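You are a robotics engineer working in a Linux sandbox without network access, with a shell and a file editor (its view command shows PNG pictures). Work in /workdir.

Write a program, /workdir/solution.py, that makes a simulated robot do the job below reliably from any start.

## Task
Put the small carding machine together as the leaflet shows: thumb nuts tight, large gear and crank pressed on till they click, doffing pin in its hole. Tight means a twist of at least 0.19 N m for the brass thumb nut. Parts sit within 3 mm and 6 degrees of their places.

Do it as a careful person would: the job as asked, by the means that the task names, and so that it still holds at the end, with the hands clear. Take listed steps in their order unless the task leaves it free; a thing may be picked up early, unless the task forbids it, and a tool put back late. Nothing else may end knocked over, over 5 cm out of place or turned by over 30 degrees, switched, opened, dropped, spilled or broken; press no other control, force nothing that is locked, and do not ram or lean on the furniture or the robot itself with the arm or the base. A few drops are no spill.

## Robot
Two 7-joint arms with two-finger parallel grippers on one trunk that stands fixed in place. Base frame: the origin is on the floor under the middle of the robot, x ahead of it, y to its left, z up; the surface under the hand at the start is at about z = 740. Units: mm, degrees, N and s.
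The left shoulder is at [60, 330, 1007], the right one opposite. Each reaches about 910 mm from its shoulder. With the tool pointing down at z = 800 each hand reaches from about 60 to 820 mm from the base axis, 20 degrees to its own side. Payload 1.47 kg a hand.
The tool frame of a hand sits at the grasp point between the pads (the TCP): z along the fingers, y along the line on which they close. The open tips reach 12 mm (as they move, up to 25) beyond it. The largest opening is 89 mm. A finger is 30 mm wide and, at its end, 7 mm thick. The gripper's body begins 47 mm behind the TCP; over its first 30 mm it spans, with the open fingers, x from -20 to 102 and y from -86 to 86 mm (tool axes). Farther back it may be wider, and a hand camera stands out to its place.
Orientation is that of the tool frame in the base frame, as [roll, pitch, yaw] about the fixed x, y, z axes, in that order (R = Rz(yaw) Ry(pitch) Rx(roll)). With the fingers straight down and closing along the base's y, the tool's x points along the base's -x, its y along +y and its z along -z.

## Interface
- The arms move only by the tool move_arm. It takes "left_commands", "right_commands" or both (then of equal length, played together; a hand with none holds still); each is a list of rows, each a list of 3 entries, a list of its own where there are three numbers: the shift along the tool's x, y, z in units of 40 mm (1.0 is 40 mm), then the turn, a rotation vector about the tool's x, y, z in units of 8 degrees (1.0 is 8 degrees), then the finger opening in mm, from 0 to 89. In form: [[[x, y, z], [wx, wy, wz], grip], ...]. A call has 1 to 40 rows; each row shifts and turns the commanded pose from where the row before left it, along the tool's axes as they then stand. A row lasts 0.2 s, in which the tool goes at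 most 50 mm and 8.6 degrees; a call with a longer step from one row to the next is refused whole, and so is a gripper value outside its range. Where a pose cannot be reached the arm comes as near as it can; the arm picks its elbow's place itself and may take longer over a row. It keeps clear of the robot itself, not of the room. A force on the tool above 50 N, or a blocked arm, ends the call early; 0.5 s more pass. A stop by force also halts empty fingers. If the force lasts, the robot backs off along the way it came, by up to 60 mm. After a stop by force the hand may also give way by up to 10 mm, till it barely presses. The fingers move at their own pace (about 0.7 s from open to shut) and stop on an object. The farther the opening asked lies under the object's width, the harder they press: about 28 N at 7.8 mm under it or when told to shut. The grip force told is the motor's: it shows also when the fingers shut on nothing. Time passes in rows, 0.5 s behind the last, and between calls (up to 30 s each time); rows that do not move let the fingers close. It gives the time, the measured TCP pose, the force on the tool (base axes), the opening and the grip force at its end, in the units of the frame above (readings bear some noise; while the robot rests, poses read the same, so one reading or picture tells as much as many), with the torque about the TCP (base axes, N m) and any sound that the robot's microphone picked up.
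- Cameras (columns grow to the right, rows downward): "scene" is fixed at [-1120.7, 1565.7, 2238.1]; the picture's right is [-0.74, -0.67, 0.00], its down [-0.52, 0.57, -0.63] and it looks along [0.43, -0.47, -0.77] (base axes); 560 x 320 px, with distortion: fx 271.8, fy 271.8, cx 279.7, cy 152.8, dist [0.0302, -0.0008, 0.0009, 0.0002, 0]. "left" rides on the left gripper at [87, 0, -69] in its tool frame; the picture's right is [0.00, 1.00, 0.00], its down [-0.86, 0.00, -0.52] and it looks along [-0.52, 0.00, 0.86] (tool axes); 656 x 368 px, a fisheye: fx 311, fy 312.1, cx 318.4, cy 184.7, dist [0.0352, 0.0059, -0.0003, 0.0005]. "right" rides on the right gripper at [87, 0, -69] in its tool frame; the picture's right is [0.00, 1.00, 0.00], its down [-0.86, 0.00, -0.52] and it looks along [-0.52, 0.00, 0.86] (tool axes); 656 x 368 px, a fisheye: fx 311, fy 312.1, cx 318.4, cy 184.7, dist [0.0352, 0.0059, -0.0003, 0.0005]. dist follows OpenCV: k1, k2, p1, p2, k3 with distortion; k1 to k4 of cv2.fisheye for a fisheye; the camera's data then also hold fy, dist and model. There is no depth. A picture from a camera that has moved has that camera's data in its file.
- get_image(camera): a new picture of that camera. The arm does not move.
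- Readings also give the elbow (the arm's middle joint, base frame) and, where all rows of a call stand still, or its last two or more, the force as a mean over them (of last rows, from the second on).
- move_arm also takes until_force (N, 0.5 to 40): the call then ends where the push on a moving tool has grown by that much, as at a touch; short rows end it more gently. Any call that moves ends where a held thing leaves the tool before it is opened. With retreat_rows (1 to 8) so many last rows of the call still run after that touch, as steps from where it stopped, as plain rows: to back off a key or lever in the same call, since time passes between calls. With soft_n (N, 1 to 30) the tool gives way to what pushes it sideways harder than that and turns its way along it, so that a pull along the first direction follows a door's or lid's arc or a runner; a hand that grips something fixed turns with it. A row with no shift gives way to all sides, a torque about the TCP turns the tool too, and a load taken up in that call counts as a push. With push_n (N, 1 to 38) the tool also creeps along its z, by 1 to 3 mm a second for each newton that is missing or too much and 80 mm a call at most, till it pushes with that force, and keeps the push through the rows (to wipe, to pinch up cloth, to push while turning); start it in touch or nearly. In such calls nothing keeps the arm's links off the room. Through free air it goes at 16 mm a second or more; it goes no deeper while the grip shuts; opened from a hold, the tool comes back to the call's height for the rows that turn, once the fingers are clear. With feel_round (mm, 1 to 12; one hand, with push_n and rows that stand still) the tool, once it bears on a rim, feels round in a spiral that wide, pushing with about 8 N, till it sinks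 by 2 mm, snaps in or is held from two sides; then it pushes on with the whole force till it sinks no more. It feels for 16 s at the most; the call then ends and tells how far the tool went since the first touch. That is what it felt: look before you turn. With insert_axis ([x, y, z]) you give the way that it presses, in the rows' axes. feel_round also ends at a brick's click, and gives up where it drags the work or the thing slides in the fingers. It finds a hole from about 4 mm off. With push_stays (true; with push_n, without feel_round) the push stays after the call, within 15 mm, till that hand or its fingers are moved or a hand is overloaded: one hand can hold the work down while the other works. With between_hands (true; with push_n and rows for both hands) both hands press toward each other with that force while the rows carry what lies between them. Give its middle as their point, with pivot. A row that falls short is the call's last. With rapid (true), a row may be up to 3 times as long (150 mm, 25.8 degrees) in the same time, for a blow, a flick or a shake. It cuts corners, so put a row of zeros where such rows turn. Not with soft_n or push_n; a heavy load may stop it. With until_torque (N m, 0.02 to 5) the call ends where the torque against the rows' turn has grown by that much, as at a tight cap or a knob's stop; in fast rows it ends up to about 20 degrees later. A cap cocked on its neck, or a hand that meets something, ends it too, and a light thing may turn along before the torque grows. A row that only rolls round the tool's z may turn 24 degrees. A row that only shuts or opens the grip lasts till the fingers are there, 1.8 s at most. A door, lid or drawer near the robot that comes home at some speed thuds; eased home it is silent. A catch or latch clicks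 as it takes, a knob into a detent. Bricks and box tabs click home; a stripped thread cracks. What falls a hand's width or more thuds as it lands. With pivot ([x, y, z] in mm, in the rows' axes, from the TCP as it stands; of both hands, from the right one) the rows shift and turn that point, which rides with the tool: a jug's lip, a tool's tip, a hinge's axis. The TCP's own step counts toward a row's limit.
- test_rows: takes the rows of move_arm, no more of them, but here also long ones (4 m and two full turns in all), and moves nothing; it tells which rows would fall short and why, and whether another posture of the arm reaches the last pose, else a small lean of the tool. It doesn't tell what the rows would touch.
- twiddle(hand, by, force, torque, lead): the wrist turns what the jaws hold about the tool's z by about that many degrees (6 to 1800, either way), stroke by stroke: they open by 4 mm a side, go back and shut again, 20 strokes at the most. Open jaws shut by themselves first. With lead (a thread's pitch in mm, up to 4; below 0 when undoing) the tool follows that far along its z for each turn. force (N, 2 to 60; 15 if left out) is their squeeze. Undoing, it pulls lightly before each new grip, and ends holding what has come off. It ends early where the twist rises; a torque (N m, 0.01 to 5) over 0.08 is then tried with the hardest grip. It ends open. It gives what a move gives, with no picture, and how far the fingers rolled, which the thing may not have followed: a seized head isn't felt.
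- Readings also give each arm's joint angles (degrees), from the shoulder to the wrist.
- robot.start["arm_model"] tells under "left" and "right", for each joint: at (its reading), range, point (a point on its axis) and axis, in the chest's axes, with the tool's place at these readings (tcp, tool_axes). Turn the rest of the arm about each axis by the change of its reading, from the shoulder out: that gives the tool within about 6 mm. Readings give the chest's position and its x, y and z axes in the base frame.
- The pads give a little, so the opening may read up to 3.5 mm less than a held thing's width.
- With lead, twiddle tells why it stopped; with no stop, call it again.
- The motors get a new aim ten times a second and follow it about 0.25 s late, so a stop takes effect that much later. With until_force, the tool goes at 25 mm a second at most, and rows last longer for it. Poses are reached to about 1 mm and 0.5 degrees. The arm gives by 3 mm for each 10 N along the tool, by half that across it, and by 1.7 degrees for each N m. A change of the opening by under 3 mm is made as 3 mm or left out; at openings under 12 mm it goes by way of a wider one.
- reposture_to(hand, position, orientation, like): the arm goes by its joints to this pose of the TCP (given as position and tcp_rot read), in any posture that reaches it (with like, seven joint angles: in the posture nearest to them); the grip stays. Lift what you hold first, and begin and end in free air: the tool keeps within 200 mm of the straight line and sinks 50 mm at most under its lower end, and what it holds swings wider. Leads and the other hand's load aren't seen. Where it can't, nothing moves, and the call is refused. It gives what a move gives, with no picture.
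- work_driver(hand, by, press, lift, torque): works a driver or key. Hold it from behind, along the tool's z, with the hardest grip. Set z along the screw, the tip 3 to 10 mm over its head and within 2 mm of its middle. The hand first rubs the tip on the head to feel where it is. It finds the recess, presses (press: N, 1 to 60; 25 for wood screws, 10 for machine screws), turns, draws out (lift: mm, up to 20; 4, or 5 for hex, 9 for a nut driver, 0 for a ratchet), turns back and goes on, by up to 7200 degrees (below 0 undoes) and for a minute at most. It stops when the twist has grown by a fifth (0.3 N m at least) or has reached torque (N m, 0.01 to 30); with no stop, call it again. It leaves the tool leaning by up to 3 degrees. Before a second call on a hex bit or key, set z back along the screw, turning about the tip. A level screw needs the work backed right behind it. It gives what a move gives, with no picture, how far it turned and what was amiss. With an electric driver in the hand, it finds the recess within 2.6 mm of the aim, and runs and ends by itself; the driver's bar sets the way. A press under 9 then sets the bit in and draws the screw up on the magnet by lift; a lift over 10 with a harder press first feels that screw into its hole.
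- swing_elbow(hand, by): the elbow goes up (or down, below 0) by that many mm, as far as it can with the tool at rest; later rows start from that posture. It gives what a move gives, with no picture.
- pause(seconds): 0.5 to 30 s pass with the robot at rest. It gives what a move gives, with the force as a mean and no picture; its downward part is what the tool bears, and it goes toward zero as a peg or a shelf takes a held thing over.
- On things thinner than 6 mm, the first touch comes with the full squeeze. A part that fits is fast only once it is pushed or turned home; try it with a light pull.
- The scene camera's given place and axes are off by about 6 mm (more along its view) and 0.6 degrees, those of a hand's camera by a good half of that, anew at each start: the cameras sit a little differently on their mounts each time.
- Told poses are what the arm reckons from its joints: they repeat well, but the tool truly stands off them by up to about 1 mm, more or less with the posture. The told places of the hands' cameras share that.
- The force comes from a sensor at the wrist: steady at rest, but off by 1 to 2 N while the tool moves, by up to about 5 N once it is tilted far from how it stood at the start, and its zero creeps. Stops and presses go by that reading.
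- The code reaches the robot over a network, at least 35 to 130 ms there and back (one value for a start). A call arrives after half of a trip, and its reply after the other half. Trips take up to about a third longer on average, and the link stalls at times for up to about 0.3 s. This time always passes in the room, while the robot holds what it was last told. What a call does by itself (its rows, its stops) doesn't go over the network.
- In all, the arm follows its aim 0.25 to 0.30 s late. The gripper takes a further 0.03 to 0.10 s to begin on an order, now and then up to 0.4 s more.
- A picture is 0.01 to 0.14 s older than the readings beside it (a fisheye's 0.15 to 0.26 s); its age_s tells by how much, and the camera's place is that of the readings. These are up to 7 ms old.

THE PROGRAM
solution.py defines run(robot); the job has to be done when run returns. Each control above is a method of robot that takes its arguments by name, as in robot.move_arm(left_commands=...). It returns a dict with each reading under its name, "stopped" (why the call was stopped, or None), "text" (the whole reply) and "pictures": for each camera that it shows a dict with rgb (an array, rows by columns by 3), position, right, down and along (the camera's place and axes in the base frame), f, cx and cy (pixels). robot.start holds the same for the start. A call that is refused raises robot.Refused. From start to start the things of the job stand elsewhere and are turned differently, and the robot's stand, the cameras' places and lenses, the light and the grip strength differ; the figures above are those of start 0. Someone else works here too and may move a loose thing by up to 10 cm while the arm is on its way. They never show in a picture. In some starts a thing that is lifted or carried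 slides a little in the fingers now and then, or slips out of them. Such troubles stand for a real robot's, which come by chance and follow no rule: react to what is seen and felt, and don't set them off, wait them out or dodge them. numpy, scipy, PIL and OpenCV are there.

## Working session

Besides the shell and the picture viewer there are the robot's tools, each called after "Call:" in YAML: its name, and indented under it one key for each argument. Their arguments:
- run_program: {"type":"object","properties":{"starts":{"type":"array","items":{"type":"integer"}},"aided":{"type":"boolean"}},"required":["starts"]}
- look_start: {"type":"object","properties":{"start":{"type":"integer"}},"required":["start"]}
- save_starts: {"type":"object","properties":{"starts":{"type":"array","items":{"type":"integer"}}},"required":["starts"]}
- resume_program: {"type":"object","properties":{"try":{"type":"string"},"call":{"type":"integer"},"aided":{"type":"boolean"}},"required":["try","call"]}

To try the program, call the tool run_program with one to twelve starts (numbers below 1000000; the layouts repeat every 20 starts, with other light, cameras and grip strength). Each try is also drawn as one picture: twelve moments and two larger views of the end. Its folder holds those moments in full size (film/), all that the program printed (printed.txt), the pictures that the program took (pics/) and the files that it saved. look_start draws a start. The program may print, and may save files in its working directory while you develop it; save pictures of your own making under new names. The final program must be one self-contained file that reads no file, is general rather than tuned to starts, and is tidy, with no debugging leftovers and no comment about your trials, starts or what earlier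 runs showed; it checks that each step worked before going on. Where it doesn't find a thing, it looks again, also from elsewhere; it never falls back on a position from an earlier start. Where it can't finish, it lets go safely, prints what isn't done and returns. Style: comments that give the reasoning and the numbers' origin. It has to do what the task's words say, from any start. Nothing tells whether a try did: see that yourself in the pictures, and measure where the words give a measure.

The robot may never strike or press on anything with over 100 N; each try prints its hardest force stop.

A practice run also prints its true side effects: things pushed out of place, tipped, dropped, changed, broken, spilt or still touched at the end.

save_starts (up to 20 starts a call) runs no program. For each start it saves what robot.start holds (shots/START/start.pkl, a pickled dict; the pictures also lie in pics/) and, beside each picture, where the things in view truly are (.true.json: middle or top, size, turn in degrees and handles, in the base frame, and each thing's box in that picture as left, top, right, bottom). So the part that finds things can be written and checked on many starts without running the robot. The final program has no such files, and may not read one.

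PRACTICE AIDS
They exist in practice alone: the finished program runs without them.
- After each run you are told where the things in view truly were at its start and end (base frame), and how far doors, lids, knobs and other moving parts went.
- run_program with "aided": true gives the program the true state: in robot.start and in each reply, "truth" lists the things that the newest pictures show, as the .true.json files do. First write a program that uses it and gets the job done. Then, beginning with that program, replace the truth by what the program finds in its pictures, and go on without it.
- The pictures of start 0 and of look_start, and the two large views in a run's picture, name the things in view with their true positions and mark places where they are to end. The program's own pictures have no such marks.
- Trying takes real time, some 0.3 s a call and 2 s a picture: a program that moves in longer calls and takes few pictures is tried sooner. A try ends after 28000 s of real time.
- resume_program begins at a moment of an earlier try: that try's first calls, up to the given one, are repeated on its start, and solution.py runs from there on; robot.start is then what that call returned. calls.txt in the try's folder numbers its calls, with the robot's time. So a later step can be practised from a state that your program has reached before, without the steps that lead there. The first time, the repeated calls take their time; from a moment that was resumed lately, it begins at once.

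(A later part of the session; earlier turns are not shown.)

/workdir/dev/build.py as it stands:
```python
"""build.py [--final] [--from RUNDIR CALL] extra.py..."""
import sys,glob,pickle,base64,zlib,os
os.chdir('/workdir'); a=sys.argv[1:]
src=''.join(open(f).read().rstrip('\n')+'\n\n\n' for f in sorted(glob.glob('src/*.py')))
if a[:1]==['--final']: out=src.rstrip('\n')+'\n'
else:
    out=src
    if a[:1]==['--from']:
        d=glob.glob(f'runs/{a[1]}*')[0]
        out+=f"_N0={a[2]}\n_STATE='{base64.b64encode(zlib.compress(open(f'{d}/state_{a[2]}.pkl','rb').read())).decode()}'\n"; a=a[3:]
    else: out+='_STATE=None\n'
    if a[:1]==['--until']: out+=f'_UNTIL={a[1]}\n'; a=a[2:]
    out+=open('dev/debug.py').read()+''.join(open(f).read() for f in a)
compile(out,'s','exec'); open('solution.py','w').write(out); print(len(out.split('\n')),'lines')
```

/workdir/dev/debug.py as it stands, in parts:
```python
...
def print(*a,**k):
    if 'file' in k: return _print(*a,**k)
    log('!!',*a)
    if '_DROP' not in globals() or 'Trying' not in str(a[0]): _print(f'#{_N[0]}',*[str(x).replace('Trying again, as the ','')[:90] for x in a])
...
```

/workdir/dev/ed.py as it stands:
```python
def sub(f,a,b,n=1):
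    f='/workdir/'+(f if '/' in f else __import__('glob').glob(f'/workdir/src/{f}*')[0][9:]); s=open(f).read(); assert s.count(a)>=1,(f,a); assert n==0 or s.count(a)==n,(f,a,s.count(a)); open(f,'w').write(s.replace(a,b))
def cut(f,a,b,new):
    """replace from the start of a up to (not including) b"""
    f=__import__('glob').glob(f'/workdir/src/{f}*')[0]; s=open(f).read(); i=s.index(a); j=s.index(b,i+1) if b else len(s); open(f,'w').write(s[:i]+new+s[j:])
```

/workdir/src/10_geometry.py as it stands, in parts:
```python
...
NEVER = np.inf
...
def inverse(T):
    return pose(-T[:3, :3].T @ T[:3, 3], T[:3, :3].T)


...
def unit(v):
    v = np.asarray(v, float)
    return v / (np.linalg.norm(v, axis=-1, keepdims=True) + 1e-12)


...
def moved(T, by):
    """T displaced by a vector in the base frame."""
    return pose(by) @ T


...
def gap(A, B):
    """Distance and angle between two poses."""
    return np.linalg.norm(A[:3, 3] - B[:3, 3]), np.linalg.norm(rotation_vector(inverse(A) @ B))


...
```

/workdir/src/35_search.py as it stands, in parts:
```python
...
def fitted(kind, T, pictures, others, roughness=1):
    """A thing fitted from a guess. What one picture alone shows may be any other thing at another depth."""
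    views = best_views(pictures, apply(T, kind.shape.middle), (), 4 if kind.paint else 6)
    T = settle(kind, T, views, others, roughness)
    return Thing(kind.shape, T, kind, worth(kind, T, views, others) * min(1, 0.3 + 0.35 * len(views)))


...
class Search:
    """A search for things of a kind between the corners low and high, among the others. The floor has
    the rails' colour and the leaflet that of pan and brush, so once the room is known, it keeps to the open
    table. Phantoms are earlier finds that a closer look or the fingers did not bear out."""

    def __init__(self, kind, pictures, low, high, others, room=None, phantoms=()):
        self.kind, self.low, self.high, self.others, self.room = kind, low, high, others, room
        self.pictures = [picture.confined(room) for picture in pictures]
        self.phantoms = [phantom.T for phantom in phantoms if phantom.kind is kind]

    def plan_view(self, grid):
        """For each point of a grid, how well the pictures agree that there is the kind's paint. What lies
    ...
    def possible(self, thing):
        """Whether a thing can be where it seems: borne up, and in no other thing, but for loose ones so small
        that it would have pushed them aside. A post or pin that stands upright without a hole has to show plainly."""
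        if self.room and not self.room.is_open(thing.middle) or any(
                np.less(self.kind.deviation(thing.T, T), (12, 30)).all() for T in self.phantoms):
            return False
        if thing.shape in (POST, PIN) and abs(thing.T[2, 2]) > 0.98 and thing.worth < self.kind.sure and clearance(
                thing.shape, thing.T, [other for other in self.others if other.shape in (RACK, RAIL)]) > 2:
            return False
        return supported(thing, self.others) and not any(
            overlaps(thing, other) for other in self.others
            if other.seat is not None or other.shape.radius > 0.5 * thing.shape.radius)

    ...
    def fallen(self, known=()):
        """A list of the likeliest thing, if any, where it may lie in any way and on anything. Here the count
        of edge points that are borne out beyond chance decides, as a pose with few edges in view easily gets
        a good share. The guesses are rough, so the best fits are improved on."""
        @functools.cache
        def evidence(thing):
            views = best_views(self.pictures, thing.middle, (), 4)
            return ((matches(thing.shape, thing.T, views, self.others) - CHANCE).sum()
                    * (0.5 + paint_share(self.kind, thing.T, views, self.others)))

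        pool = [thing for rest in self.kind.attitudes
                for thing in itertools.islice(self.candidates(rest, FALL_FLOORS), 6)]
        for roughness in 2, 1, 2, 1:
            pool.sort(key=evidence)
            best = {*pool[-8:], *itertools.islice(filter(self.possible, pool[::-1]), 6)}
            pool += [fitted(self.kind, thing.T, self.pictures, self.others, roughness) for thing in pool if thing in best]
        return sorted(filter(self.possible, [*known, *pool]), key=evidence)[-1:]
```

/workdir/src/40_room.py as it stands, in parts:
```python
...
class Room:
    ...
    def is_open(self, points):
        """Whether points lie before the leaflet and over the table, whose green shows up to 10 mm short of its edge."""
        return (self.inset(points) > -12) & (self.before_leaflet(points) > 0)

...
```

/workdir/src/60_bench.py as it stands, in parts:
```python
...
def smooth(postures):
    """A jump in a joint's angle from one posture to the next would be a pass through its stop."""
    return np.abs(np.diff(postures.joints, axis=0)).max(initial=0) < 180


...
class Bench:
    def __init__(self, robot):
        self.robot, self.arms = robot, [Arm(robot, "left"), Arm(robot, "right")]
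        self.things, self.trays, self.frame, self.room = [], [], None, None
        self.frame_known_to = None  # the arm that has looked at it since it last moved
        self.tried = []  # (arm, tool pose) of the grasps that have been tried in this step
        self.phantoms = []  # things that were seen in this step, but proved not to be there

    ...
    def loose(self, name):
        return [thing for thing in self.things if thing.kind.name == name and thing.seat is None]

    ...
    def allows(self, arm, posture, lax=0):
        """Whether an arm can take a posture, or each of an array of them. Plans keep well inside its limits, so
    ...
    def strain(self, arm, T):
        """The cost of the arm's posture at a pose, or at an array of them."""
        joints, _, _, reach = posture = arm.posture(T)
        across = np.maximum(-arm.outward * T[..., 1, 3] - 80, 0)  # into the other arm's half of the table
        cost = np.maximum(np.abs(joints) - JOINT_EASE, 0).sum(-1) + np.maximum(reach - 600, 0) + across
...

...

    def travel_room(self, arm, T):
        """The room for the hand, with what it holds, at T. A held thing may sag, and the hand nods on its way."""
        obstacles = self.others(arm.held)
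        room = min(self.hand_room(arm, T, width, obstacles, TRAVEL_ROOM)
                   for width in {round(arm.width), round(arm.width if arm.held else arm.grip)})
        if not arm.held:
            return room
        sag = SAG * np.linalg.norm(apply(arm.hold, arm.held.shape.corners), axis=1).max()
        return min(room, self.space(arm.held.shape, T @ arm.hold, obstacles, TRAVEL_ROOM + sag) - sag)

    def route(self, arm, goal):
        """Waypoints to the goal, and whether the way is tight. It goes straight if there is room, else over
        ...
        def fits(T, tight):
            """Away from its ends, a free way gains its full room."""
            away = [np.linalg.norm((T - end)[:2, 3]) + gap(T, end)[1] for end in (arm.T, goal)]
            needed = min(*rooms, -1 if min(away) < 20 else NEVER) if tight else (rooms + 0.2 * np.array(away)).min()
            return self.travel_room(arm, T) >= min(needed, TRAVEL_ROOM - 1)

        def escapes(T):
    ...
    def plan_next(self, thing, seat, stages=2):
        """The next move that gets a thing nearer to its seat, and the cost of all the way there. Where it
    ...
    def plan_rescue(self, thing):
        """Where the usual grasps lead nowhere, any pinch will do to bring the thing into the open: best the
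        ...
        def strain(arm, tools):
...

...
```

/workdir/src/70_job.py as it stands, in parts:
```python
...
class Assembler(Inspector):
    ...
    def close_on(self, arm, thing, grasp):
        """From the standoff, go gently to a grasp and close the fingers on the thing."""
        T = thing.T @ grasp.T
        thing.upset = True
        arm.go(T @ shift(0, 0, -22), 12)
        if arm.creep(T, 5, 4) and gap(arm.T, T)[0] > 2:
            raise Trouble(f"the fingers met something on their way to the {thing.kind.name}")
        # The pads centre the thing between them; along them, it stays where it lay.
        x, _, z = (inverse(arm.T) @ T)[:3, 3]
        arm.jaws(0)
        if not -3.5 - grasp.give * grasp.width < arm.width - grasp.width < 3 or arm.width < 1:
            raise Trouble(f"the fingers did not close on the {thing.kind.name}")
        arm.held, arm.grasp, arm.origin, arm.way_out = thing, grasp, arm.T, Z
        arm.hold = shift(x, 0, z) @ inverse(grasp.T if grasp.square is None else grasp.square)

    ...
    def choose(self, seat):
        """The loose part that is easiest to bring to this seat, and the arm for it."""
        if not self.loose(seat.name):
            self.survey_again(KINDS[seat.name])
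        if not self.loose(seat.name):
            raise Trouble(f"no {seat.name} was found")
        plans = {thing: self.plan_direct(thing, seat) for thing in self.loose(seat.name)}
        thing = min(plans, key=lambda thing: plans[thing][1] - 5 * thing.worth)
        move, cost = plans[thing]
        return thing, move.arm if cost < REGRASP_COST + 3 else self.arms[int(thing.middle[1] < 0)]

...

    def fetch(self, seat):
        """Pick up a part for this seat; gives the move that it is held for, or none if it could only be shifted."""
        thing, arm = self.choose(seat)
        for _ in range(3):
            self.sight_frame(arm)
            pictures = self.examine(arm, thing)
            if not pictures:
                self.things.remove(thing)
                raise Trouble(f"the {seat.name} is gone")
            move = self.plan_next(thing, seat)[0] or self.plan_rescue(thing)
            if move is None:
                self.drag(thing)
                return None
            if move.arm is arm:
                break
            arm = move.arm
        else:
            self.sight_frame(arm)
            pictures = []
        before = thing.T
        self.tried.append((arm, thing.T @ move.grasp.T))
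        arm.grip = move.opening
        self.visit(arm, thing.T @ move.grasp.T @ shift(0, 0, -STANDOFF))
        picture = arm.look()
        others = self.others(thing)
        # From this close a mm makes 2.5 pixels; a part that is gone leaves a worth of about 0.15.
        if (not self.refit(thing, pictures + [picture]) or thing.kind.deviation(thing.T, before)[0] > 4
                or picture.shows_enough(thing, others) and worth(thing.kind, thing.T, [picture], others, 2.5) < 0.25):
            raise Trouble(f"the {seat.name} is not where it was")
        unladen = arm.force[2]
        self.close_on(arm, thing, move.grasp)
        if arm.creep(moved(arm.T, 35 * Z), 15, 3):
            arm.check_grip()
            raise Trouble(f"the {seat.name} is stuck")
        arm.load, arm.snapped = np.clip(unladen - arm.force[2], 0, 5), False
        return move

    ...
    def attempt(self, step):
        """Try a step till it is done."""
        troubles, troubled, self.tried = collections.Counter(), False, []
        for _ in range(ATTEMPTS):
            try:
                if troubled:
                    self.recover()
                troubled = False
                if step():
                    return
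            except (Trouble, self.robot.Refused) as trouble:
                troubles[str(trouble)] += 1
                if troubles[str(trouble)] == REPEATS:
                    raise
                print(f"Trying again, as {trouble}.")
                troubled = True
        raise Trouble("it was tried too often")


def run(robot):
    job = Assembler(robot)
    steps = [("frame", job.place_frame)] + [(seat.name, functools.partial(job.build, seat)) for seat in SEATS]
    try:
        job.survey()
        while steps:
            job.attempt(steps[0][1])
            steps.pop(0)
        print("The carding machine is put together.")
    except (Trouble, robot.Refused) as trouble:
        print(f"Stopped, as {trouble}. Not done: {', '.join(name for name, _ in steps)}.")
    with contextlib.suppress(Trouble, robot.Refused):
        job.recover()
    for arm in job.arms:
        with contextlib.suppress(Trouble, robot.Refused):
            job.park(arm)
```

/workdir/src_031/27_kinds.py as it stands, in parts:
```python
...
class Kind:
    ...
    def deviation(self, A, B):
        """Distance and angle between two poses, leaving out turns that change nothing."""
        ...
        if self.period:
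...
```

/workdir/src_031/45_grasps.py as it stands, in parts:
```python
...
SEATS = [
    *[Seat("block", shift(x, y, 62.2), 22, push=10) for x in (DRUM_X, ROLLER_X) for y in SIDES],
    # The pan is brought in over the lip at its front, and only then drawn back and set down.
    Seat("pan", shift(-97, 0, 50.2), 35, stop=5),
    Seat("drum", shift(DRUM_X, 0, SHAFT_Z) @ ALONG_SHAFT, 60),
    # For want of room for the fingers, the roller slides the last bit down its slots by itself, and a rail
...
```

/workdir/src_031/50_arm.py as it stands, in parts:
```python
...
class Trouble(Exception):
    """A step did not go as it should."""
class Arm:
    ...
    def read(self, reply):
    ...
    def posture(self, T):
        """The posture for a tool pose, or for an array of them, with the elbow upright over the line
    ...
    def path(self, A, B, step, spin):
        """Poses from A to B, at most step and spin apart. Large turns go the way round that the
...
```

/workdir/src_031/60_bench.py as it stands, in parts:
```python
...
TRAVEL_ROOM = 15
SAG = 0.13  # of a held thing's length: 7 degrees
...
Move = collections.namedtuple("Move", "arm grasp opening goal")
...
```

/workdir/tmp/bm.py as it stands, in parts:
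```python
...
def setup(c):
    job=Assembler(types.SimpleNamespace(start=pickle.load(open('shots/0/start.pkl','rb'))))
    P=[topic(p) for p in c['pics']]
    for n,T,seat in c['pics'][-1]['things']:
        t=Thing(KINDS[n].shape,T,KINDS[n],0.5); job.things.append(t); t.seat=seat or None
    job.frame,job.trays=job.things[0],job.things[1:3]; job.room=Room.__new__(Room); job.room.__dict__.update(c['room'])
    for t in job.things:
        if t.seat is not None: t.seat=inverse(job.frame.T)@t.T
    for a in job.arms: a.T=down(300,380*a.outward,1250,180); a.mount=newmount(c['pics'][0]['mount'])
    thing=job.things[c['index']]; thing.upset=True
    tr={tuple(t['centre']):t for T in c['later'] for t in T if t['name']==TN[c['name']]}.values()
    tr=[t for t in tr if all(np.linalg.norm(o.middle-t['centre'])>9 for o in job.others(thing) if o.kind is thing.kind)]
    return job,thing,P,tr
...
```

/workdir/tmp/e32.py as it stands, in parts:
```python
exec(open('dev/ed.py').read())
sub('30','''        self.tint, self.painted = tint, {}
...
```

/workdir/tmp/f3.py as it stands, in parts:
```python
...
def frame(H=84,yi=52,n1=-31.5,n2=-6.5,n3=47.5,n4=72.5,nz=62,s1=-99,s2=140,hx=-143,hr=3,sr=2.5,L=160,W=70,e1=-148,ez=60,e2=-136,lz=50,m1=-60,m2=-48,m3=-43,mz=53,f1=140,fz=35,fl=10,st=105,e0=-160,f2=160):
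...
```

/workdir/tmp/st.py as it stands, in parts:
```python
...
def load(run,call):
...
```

```bash
cd /workdir && cat > tmp/e34.py <<'EOF'
exec(open('dev/ed.py').read())
# phantoms
sub('35','''table. Phantoms are earlier finds that a closer look or the fingers did not bear out."""''',
 '''table. Phantoms are earlier finds that a closer look or the fingers did not bear out; two rule a pose out."""''')
sub('35','''        if self.room and not self.room.is_open(thing.middle) or any(
                np.less(self.kind.deviation(thing.T, T), (12, 30)).all() for T in self.phantoms):
''','''        if self.room and not self.room.is_open(thing.middle) or sum(
                np.less(self.kind.deviation(thing.T, T), (12, 30)).all() for T in self.phantoms) > 1:
''')
sub('35','''            pool += [fitted(self.kind, thing.T, self.pictures, self.others, roughness) for thing in pool if thing in best]
''','''            pool += [fitted(self.kind, thing.T, self.pictures, self.others, roughness)
                     for thing in pool if thing in best]
''')
sub('70','''        if not -3.5 - grasp.give * grasp.width < arm.width - grasp.width < 3 or arm.width < 1:
''','''        if arm.width < 1:
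            self.phantoms.append(copy.copy(thing))
        if not -3.5 - grasp.give * grasp.width < arm.width - grasp.width < 3 or arm.width < 1:
''')
sub('70','''        if not self.loose(seat.name):
            raise Trouble(f"no {seat.name} was found")
''','''        if not self.loose(seat.name):
            self.phantoms = []  # one of them may have been the real thing after all
            raise Trouble(f"no {seat.name} was found")
''')
sub('70','''                self.things.remove(thing)
                raise Trouble(f"the {seat.name} is gone")
''','''                self.things.remove(thing)
                self.phantoms.append(thing)
                raise Trouble(f"the {seat.name} is gone")
            if self.has_fallen_in(thing, seat):
                self.placed = thing, Move(arm, None, None, None)
                return None
''')
sub('70','''        before = thing.T
        self.tried''','''        before = copy.copy(thing)
        self.tried''')
sub('70','''thing.kind.deviation(thing.T, before)[0] > 4
''','''thing.kind.deviation(thing.T, before.T)[0] > 4
''')
sub('70','''            raise Trouble(f"the {seat.name} is not where it was")
        unladen''','''            self.phantoms.append(before)
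            raise Trouble(f"the {seat.name} is not where it was")
        unladen''')
sub('70','''        troubles, troubled, self.tried = collections.Counter(), False, []
''','''        troubles, troubled, self.tried, self.phantoms = collections.Counter(), False, [], []
''')
sub('70','''    def fetch(self, seat):
        """Pick up a part for this seat; gives the move that it is held for, or none if it could only be shifted."""
''','''    def has_fallen_in(self, thing, seat):
        """A part that has slipped over its seat may be in it already, within half of what the task allows."""
        if seat.push or np.greater(thing.kind.deviation(thing.T, self.frame.T @ seat.T), (1.5, 3)).any():
            return False
        thing.seat, thing.fast = inverse(self.frame.T) @ thing.T, True
        return True

    def fetch(self, seat):
        """Pick up a part for this seat; gives the move that it is held for, or none if nothing was picked up."""
''')
# exceptions
sub('60','''        self.things, self.trays, self.frame, self.room = [], [], None, None
''','''        # What a step may end in. The last three come from fits to pictures that show too little.
        self.setbacks = Trouble, robot.Refused, ValueError, IndexError, cv2.error
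        self.things, self.trays, self.frame, self.room = [], [], None, None
''')
sub('70','''            except (Trouble, self.robot.Refused) as trouble:''','''            except self.setbacks as trouble:''')
sub('70','''    except (Trouble, robot.Refused) as trouble:''','''    except job.setbacks as trouble:''')
sub('70','''contextlib.suppress(Trouble, robot.Refused)''','''contextlib.suppress(*job.setbacks)''',2)
EOF
python3 tmp/e34.py; grep -n "no way\|DROP\|fetched\|STEP" runs/031_start306/log.txt | tail -30 | cut -c1-220
```

```text
587:== STEP 6 drum call 475 real 1905 cpu 412
609:fetched drum right final True tilt 66.1 goal <[534.0,19.2,818.0] hx2.6 z[0.045,-0.999,-0.0]>
660:== STEP 7 roller call 537 real 1994 cpu 419
678:fetched roller right final True tilt 0.1 goal <[454.8,15.4,823.0] hx2.6 z[0.045,-0.999,-0.0]>
688:!! DROP roller <[454.6,15.1,873.4] hx2.7 z[0.045,-0.999,0.002]> in frame [-19.25,-7.27,133.39]
715:== STEP 7 roller call 584 real 2069 cpu 434
749:fetched roller left final True tilt 14.93 goal <[454.2,16.1,823.0] hx2.5 z[0.043,-0.999,-0.0]>
781:== STEP 8 rail call 637 real 2171 cpu 449
799:fetched rail left final True tilt 0.2 goal <[496.3,-43.4,835.3] hx2.5 z[0.0,-0.0,1.0]>
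805:!! DROP rail <[500.5,0.9,929.7] hx2.5 z[-0.002,-0.0,1.0]> in frame [26.64,-16.9,195.71]
828:== STEP 8 rail call 676 real 2258 cpu 468
846:fetched rail left final True tilt 2.51 goal <[496.0,-43.4,835.3] hx2.5 z[0.0,-0.0,1.0]>
849:!! DROP rail <[573.1,336.7,931.0] hx0.1 z[-0.038,-0.0,0.999]> in frame [113.89,315.47,197.02]
875:== STEP 8 rail call 715 real 2336 cpu 490
891:fetched rail left final True tilt 2.21 goal <[495.9,-43.2,835.3] hx-177.5 z[0.0,-0.0,1.0]>
922:== STEP 9 rail call 752 real 2408 cpu 502
1074:fetched rail left final False tilt 14.7 goal <[700.0,165.0,740.0] hx90.0 z[0.0,0.0,1.0]>
1075:!! Trying again,as no way for the left arm.
1081:== STEP 9 rail call 885 real 2621 cpu 544
1113:fetched rail left final False tilt 14.71 goal <[700.0,165.0,740.0] hx90.0 z[0.0,0.0,1.0]>
1114:!! Trying again,as no way for the left arm.
1120:== STEP 9 rail call 918 real 2737 cpu 572
1152:fetched rail left final False tilt 14.9 goal <[700.0,165.0,740.0] hx90.0 z[0.0,0.0,1.0]>
1153:!! Trying again,as no way for the left arm.
1159:== STEP 9 rail call 951 real 2839 cpu 600
1192:fetched rail left final False tilt 14.96 goal <[700.0,165.0,740.0] hx90.0 z[0.0,0.0,1.0]>
1193:!! Trying again,as no way for the left arm.
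1199:== STEP 9 rail call 985 real 2924 cpu 628
1231:fetched rail left final False tilt 14.77 goal <[700.0,165.0,740.0] hx90.0 z[0.0,0.0,1.0]>
1232:!! STOPPED at step 9 no way for the left arm
```

```bash
cd /workdir && sed -n 1060,1082p runs/031_start306/log.txt | cut -c1-250; cat > tmp/r1.py <<'EOF'
exec(open('tmp/st.py').read())
job=load('031_start306',885)
t=job.loose('rail')[0]; print(t.T, job.room.low, job.room.high, job.room.foot.min())
seat=SEATS[8]
t0=time.time()
m=job.plan_next(t,seat)[0]; print('next',m is not None)
m=m or job.plan_rescue(t); print(time.time()-t0)
pick=t.T@m.grasp.T; put=m.goal@m.grasp.put
print(m.arm.side,pick,put,gap(pick,put),m.grasp.T[:3,3],sep='\n')
a=m.arm; a.T=moved(pick,35*Z); a.held=t; a.hold=inverse(m.grasp.T); a.width=m.grasp.width; a.grasp=m.grasp; t.T=a.T@a.hold
print([job.travel_room(a,T) for T in (a.T,moved(put,35*Z))], a.posture(a.T).joints,a.posture(put).joints)
try: print(job.route(a,moved(put,35*Z)))
except Trouble as e: print(e)
EOF
python3 tmp/r1.py
```

```text
refit rail True <[505.0,118.6,739.5] hx1.9 z[0.004,0.087,0.996]> by [0.5,-0.3,-0.0,-4.7,0.3,0.0] w 0.67 [0.58,0.75]
  #869 t1578 l move_ left_co=2 [504.5,118.8,891.0] [179.9,0.1,9.6] F [0.0,0.3,-0.3] M [-0.04,0.0,-0.02] w 23.9 0.1 q [26,9,-1,119,0,52,35] ely 287
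  #870 t1579 l repos [548.7,120.1,890.8] [-179.7,4.7,7.4] F [0.2,0.1,-0.8] M [-0.02,0.02,-0.01] w 23.9 0.1 q [23,19,-1,104,3,61,28] ely 273
  #871 t1581 l repos [592.0,121.6,891.0] [-179.8,9.2,5.0] F [-0.2,0.3,-0.5] M [-0.05,-0.02,-0.01] w 23.9 0.0 q [20,30,-1,87,4,71,23] ely 263
  #872 t1582 l repos [621.5,123.4,891.5] [-179.8,11.9,3.5] F [0.0,0.5,-0.3] M [-0.06,0.0,0.0] w 23.9 0.0 q [19,39,0,73,5,79,21] ely 258
  #873 t1583 l repos [635.9,123.8,891.1] [-179.7,13.6,2.7] F [-0.2,0.0,-0.1] M [0.01,-0.02,-0.02] w 23.9 0.1 q [18,44,0,64,5,85,20] ely 255
  #874 t1584 l repos [650.3,124.6,889.9] [-180.0,15.0,1.7] F [0.1,0.5,-0.7] M [-0.06,0.04,0.0] w 23.9 0.1 q [17,51,0,53,5,91,18] ely 253
  #875 t1586 l move_ left_co=6 [649.4,124.9,815.2] [-180.0,15.0,2.2] F [0.1,0.4,-0.1] M [-0.05,0.01,0.0] w 23.9 0.1 q [17,53,0,61,5,80,18] ely 251
  #876 image left P163 None
refit rail True <[505.0,118.6,740.0] hx1.9 z[-0.001,0.081,0.997]> by [-0.0,-0.0,0.5,0.4,-0.2,-0.1] w 0.67 [0.57,0.67,0.75]
  #877 t1587 l move_ left_co=3 [643.6,123.5,794.1] [-179.5,14.8,1.9] F [0.1,0.2,-0.4] M [-0.02,0.02,-0.01] w 23.9 0.1 q [18,53,0,65,5,77,18] ely 249
  #878 t1589 l move_ left_co=7 until_f=5 [638.9,123.1,772.4] [-179.5,14.8,1.9] F [0.2,0.1,-0.3] M [-0.01,0.04,-0.01] w 23.9 0.1 q [18,54,0,67,5,73,18] ely 247
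  #879 t1590 l move_ left_co=2 [638.9,123.2,772.4] [-180.0,14.8,1.7] F [-0.1,0.3,-0.3] M [-0.03,-0.01,-0.01] w 18.1 27.7 q [18,54,0,68,5,73,18] ely 249
  #880 t1594 l move_ left_co=13 until_f=15 [639.6,123.2,806.7] [180.0,14.7,1.7] F [0.2,0.3,-0.9] M [-0.03,0.0,-0.01] w 18.1 28.1 q [18,51,0,66,5,77,18] ely 251
fetched rail left final False tilt 14.7 goal <[700.0,165.0,740.0] hx90.0 z[0.0,0.0,1.0]>
!! Trying again,as no way for the left arm.
  #881 t1600 l move_ left_co=10 until_f=15 [639.9,123.1,847.4] [180.0,14.7,1.7] F [0.2,0.2,-0.9] M [-0.02,-0.01,-0.01] w 18.1 28.1 q [18,49,0,64,5,82,18] ely 253
  #882 t1601 l move_ left_co=2 until_f=9 [639.1,122.9,847.0] [180.0,14.7,1.7] F [0.1,0.2,-0.6] M [-0.02,-0.03,-0.01] w 18.1 27.5 q [18,48,0,64,5,82,18] ely 253
  #883 t1605 l move_ left_co=18 until_f=4.8 [639.1,123.0,771.8] [-180.0,14.8,1.7] F [0.3,0.4,0.3] M [-0.07,0.03,0.0] w 18.1 28.0 q [18,54,0,67,5,73,18] ely 249 STOP 17 (left hand): touch
  #884 t1606 l move_ left_co=2 [639.1,123.0,771.9] [-180.0,14.8,1.7] F [0.2,0.0,-0.2] M [0.0,0.03,-0.01] w 23.9 0.0 q [18,54,0,67,5,73,18] ely 249
  #885 t1608 l move_ left_co=5 [650.2,124.1,815.1] [-180.0,14.8,1.7] F [0.1,0.3,-0.6] M [-0.04,0.03,0.0] w 23.9 0.1 q [17,53,0,61,5,80,18] ely 251
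== STEP 9 rail call 885 real 2621 cpu 544
  #886 t1610 l move_ left_co=4 [650.5,123.4,915.2] [-180.0,14.8,1.7] F [0.1,0.1,-0.6] M [0.0,0.03,-0.02] w 23.9 0.0 q [17,51,1,48,4,95,19] ely 253Traceback (most recent call last):
  File "/workdir/tmp/r1.py", line 2, in <module>
    job=load('031_start306',885)
  File "<string>", line 6, in load
  File "all", line 1397, in __init__
AttributeError: 'types.SimpleNamespace' object has no attribute 'Refused'
```

```bash
cd /workdir && grep -ln "SimpleNamespace(start" tmp/*.py dev/*.py | xargs sed -i 's/SimpleNamespace(start/SimpleNamespace(Refused=KeyboardInterrupt,start/'; python3 tmp/r1.py
```

```text
[[  1.   -0.    0.  505.2]
 [  0.    1.    0.1 118.1]
 [ -0.   -0.1   1.  739.5]
 [  0.    0.    0.    1. ]] [ 280. -675.] [1090.  580.] 735.0
next False
8.293874979019165
left
[[  1.    0.   -0.3 638.8]
 [  0.   -1.   -0.  123. ]
 [ -0.3  -0.   -1.  771.8]
 [  0.    0.    0.    1. ]]
[[ -0.    1.   -0.1 701.9]
 [  1.    0.   -0.3 298.6]
 [ -0.3  -0.1  -1.  772.6]
 [  0.    0.    0.    1. ]]
(np.float64(186.64813095090014), np.float64(88.40502577431864))
[133.6  -1.9  32.6]
[np.float64(-14.942981168840646), np.float64(0.30815129098333216)] [17.8 50.9 -0.  66.1  5.1 77.2 17.8] [-1.9 51.4 -0.  72.7 16.6 62.4 80.2]
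no way for the left arm
```

```bash
cd /workdir && cat >> tmp/r1.py <<'EOF'
goal=moved(put,35*Z)
def raised(T,z):
    inward = unit((a.shoulder - T[:3, 3]) * (1, 1, 0))
    poses = [moved(T, Z * (z - T[2, 3]) + back * inward) for back in (0, 30, 60, 100, -40, -80, -130, 160, 240)]
    return next((P for P in poses if job.strain(a, P) < NEVER), poses[0])
for z in (850,900,960,1020,1090):
    via=[raised(a.T,z),raised(goal,z)]
    poses=[T for A,B in zip([a.T,*via],[*via,goal]) for T in a.path(A,B,15,8)]
    P=a.posture(np.array(poses))
    print(z,[v[:3,3] for v in via],job.allows(a,P,2).all(),smooth(P),np.array([job.travel_room(a,T) for T in poses]).round().astype(int).tolist())
EOF
python3 tmp/r1.py | tail -5
```

```text
850 [array([638.8, 123. , 850. ]), array([701.9, 298.6, 850. ])] True True [-17, -22, -23, -32, -39, -39, -41, -40, -40, -41, -39, -40, -39, -31, -4, 15, 15, 13, 0]
900 [array([638.8, 123. , 900. ]), array([701.9, 298.6, 900. ])] True True [-16, -22, -23, -21, -12, -7, 0, -5, -2, -7, -17, -28, -35, -36, -35, -31, -14, -2, 15, 15, 15, 15, 15, 15, 15, 13, 0]
960 [array([638.8, 123. , 960. ]), array([701.9, 298.6, 960. ])] True True [-17, -22, -23, -20, -9, -5, 3, 14, 15, 15, 15, 15, 15, 15, 15, 15, 15, 15, 15, 15, 15, 15, 15, 15, 15, 15, 15, 15, 15, 15, 15, 15, 15, 13, 0]
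1020 [array([ 610.6,  133.1, 1020. ]), array([ 672. ,  300.1, 1020. ])] True True [-16, -20, -21, -17, -6, -1, 8, 13, 15, 15, 15, 15, 15, 15, 15, 15, 15, 15, 15, 15, 15, 15, 15, 15, 15, 15, 15, 15, 15, 15, 15, 15, 15, 15, 15, 15, 15, 15, 15, 15, 14, 0]
1090 [array([ 582.3,  143.2, 1090. ]), array([ 642. ,  301.6, 1090. ])] True True [-16, -20, -20, -16, -5, 1, 5, 10, 15, 15, 15, 15, 15, 15, 15, 15, 15, 15, 15, 15, 15, 15, 15, 15, 15, 15, 15, 15, 15, 15, 15, 15, 15, 15, 15, 15, 15, 15, 15, 15, 15, 15, 15, 15, 15, 15, 15, 15, 15, 15, 13, 0]
```

```bash
cd /workdir && cat > tmp/e35.py <<'EOF'
exec(open('dev/ed.py').read())
sub('60','''    def travel_room(self, arm, T):''','''    def travel_room(self, arm, T, sag=SAG):''')
sub('60','''        sag = SAG * np.linalg''','''        sag *= np.linalg''')
sub('60','''            """Away from its ends, a free way gains its full room."""
''','''            """Away from its ends, a free way gains its full room. Straight over them, a sag does no harm."""
''')
sub('60','''            return self.travel_room(arm, T) >= min(needed, TRAVEL_ROOM - 1)
''','''            return (self.travel_room(arm, T) >= min(needed, TRAVEL_ROOM - 1)
                    or tight and min(away) < 20 and self.travel_room(arm, T, sag=0) > 0)
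''')
EOF
python3 tmp/e35.py; python3 tmp/r1.py | sed -n 17,40p | cut -c1-150; awk 'length>120{print FILENAME": "FNR}' src/*.py; cat tmp/sv.py | head -40; cat tmp/w.py
```

```text
[133.6  -1.9  32.6]
[np.float64(-14.942981168840646), np.float64(0.30815129098333216)] [17.8 50.9 -0.  66.1  5.1 77.2 17.8] [-1.9 51.4 -0.  72.7 16.6 62.4 80.2]
([array([[  1. ,   0. ,  -0.3, 638.8],
       [  0. ,  -1. ,  -0. , 123. ],
       [ -0.3,  -0. ,  -1. , 957.6],
       [  0. ,   0. ,   0. ,   1. ]]), array([[ -0. ,   1. ,  -0.1, 701.9],
       [  1. ,   0. ,  -0.3, 298.6],
       [ -0.3,  -0.1,  -1. , 957.6],
       [  0. ,   0. ,   0. ,   1. ]]), array([[ -0. ,   1. ,  -0.1, 701.9],
       [  1. ,   0. ,  -0.3, 298.6],
       [ -0.3,  -0.1,  -1. , 807.6],
       [  0. ,   0. ,   0. ,   1. ]])], True)
850 [array([638.8, 123. , 850. ]), array([701.9, 298.6, 850. ])] True True [-17, -22, -23, -32, -39, -39, -41, -40, -40, -41, -39, -40, -39, -31, -4, 
900 [array([638.8, 123. , 900. ]), array([701.9, 298.6, 900. ])] True True [-16, -22, -23, -21, -12, -7, 0, -5, -2, -7, -17, -28, -35, -36, -35, -31, 
960 [array([638.8, 123. , 960. ]), array([701.9, 298.6, 960. ])] True True [-17, -22, -23, -20, -9, -5, 3, 14, 15, 15, 15, 15, 15, 15, 15, 15, 15, 15,
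1020 [array([ 610.6,  133.1, 1020. ]), array([ 672. ,  300.1, 1020. ])] True True [-16, -20, -21, -17, -6, -1, 8, 13, 15, 15, 15, 15, 15, 15, 15, 15, 
1090 [array([ 582.3,  143.2, 1090. ]), array([ 642. ,  301.6, 1090. ])] True True [-16, -20, -20, -16, -5, 1, 5, 10, 15, 15, 15, 15, 15, 15, 15, 15, 1
"""sv.py PART NPARTS: find_parts on the surveys of earlier runs, against their first state"""
exec(open('tmp/st.py').read())
R=sorted(glob.glob('runs/029_*')+glob.glob('runs/031_*')+glob.glob('runs/028_*'))
for d in R[int(sys.argv[1])::int(sys.argv[2])]:
    f=open(d+'/pics.stream','rb'); C=[pickle.load(f) for _ in range(20)]
    call=min(int(x.split('_')[-1][:-4]) for x in glob.glob(d+'/state_*'))
    job=load(d[5:],call); old=job.things[3:]; shots={}
    for a in job.arms:
        shots[a]=[topic(c,a.mount) for c in C if c['hand']==a.side]
        for p in shots[a]: p.tint=a.tint
    t0=time.time(); job.find_parts(shots); out=[]
    for o in old:
        e=min([o.kind.deviation(o.T,t.T) for t in job.things if t.kind is o.kind],default=(999,0))
        if e[0]>3 or e[1]>12: out.append(f'{o.kind.name} {e[0]:.0f} {e[1]:.0f} (was {o.middle.round()} w{o.worth:.2f})')
    print(d[5:],len(old),len(job.things)-3,f'{time.time()-t0:.0f}s',*out,flush=True)
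# whole job without robot: all routes, viewpoints, brace
import sys; A=sys.argv[1:]; sys.argv=sys.argv[:1]
exec(open('tmp/p.py').read().split("if __name__")[0])
PARK=lambda a:down(300,380*a.outward,1250,180)
class Fake:
    def __init__(s,eye): s.eye=eye
def dry(i):
    b=bench(i,False); out=[]; t0=time.time(); tt=[0,0]
    G=b.frame_place(); b.frame.T=G
    def visit(arm,goal,by_feel=False):
        t1=time.time(); goals,tight=b.route(arm,goal); tt[0]+=time.time()-t1; tt[1]+=1
        if tight: out.append('TIGHT')
        put(arm,goal)
    def put(arm,T):
        arm.T=T; arm.width=arm.grasp.width if arm.held else arm.grip
        if arm.held: arm.held.T=T@arm.hold
    b.visit=visit
    for a in b.arms:
        a.look=lambda a=a:Fake((a.T@a.mount)[:3,3]); a.creep=lambda goal,*k,a=a:(put(a,goal),k[0]==3)[1]
    def sight(arm):
        if b.frame_known_to is not arm:
            b.engage(arm); b.views(arm,b.frame.T[:3,3],WIDE_HEIGHT,(-85,85)); b.frame_known_to=arm
    for seat in SEATS:
      b.tried=[]
      try:
        for k in range(4):
            t,arm=b.choose(seat); sight(arm); m,c=b.plan_next(t,seat); m=m or b.plan_rescue(t); arm=m.arm; sight(arm)
            mid=t.middle; b.views(arm,mid,CLOSE_HEIGHT+t.top-mid[2]+0.3*t.shape.radius,(-35,35),t)
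            arm.grip=m.opening; T=t.T@m.grasp.T; visit(arm,T@shift(0,0,-STANDOFF))
            arm.held,arm.grasp,arm.hold=t,m.grasp,inverse(m.grasp.T if m.grasp.square is None else m.grasp.square); put(arm,moved(T,35*Z))
            way=b.frame.T[:3,:3]@seat.way
            if m.grasp.final and seat.way[1]:
                b.brace(seat)
                if not b.bracing: out.append('UNBRACED')
                else: put(b.arms[0],moved(b.arms[0].T,11*b.frame.T[:3,1]))
            visit(arm,moved(m.goal@m.grasp.put,way*(seat.lead-seat.stop+HOVER) if m.grasp.final else 35*Z))
            arm.held=None; arm.grip=release_width(m.grasp); put(arm,m.goal@m.grasp.put@shift(0,0,-STANDOFF)); t.T=m.goal
            if m.grasp.final: out.append(f'{seat.name[:2]}{arm.side[0]}{c:.0f}' if c>4.5 or k else '.'); break
            out.append(f'{seat.name[:2].upper()}{arm.side[0]}{c:.0f}')
        t.seat=pose(-seat.way*seat.stop)@inverse(b.frame.T)@m.goal; b.move_frame(b.frame.T)
        if b.bracing:
            b.bracing=False; put(b.arms[0],moved(b.arms[0].T,60*Z+6*b.frame.T[:3,1])); b.park(b.arms[0]); b.frame_known_to=None
        sight(arm); b.views(arm,t.middle,CLOSE_HEIGHT+0.5*t.shape.radius+20,(-35,35),t)
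      except (Trouble,AttributeError) as e:
        out.append(f'FAIL[{seat.name} {e} held={bool(arm.held)}]'); arm.held=None; t.seat=seat.T; b.move_frame(b.frame.T); b.bracing=False
        for a in b.arms: put(a,PARK(a))
    print(i,' '.join(out).replace('. ','.'),round(time.time()-t0),'s; routes',tt[1],round(tt[0]),'s',flush=True)
for i in map(int,A): dry(i)
```

```bash
cd /workdir && (python3 tmp/sv.py 0 2 > tmp/s0 2>&1 & python3 tmp/sv.py 1 2 > tmp/s1 2>&1; wait); sort tmp/s0 tmp/s1
```

```text
Still running in the background as job /tmp/bash_jobs.1000/e3277f05f1db (pid 21476).
```

```bash
cd /workdir && sort tmp/s0 tmp/s1; rm -rf src_032; cp -r src src_032; python3 dev/build.py --final; cp solution.py tmp/final_032.py; python3 -m pyflakes solution.py 2>&1 | head
```

```text
028_start162 21 21 35s
028_start163 21 21 62s
028_start164 21 21 66s
028_start165 21 21 54s
028_start166 21 21 35s
028_start167 21 21 34s
028_start168 21 21 45s
028_start169 21 21 32s
028_start170 21 21 39s
028_start171 21 21 46s
028_start172 21 21 30s
028_start176 21 21 36s
029_start180 21 21 27s
029_start182 21 21 34s
029_start184 21 21 33s
029_start185 21 21 44s
029_start188 21 21 48s
029_start193 21 21 63s
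029_start194 21 21 54s
029_start195 21 21 33s
029_start196 21 21 37s
029_start197 21 21 29s
029_start198 21 21 30s
029_start199 21 21 30s
031_start300 21 21 92s
031_start302 21 21 36s
031_start303 21 21 37s
031_start304 21 21 42s
031_start306 21 21 35s
031_start307 21 21 58s
031_start311 21 21 28s
031_start312 21 21 34s
031_start314 21 21 53s
031_start316 21 21 56s
031_start318 21 21 53s
031_start319 21 21 60s
2464 lines
python3.13: No module named pyflakes
```

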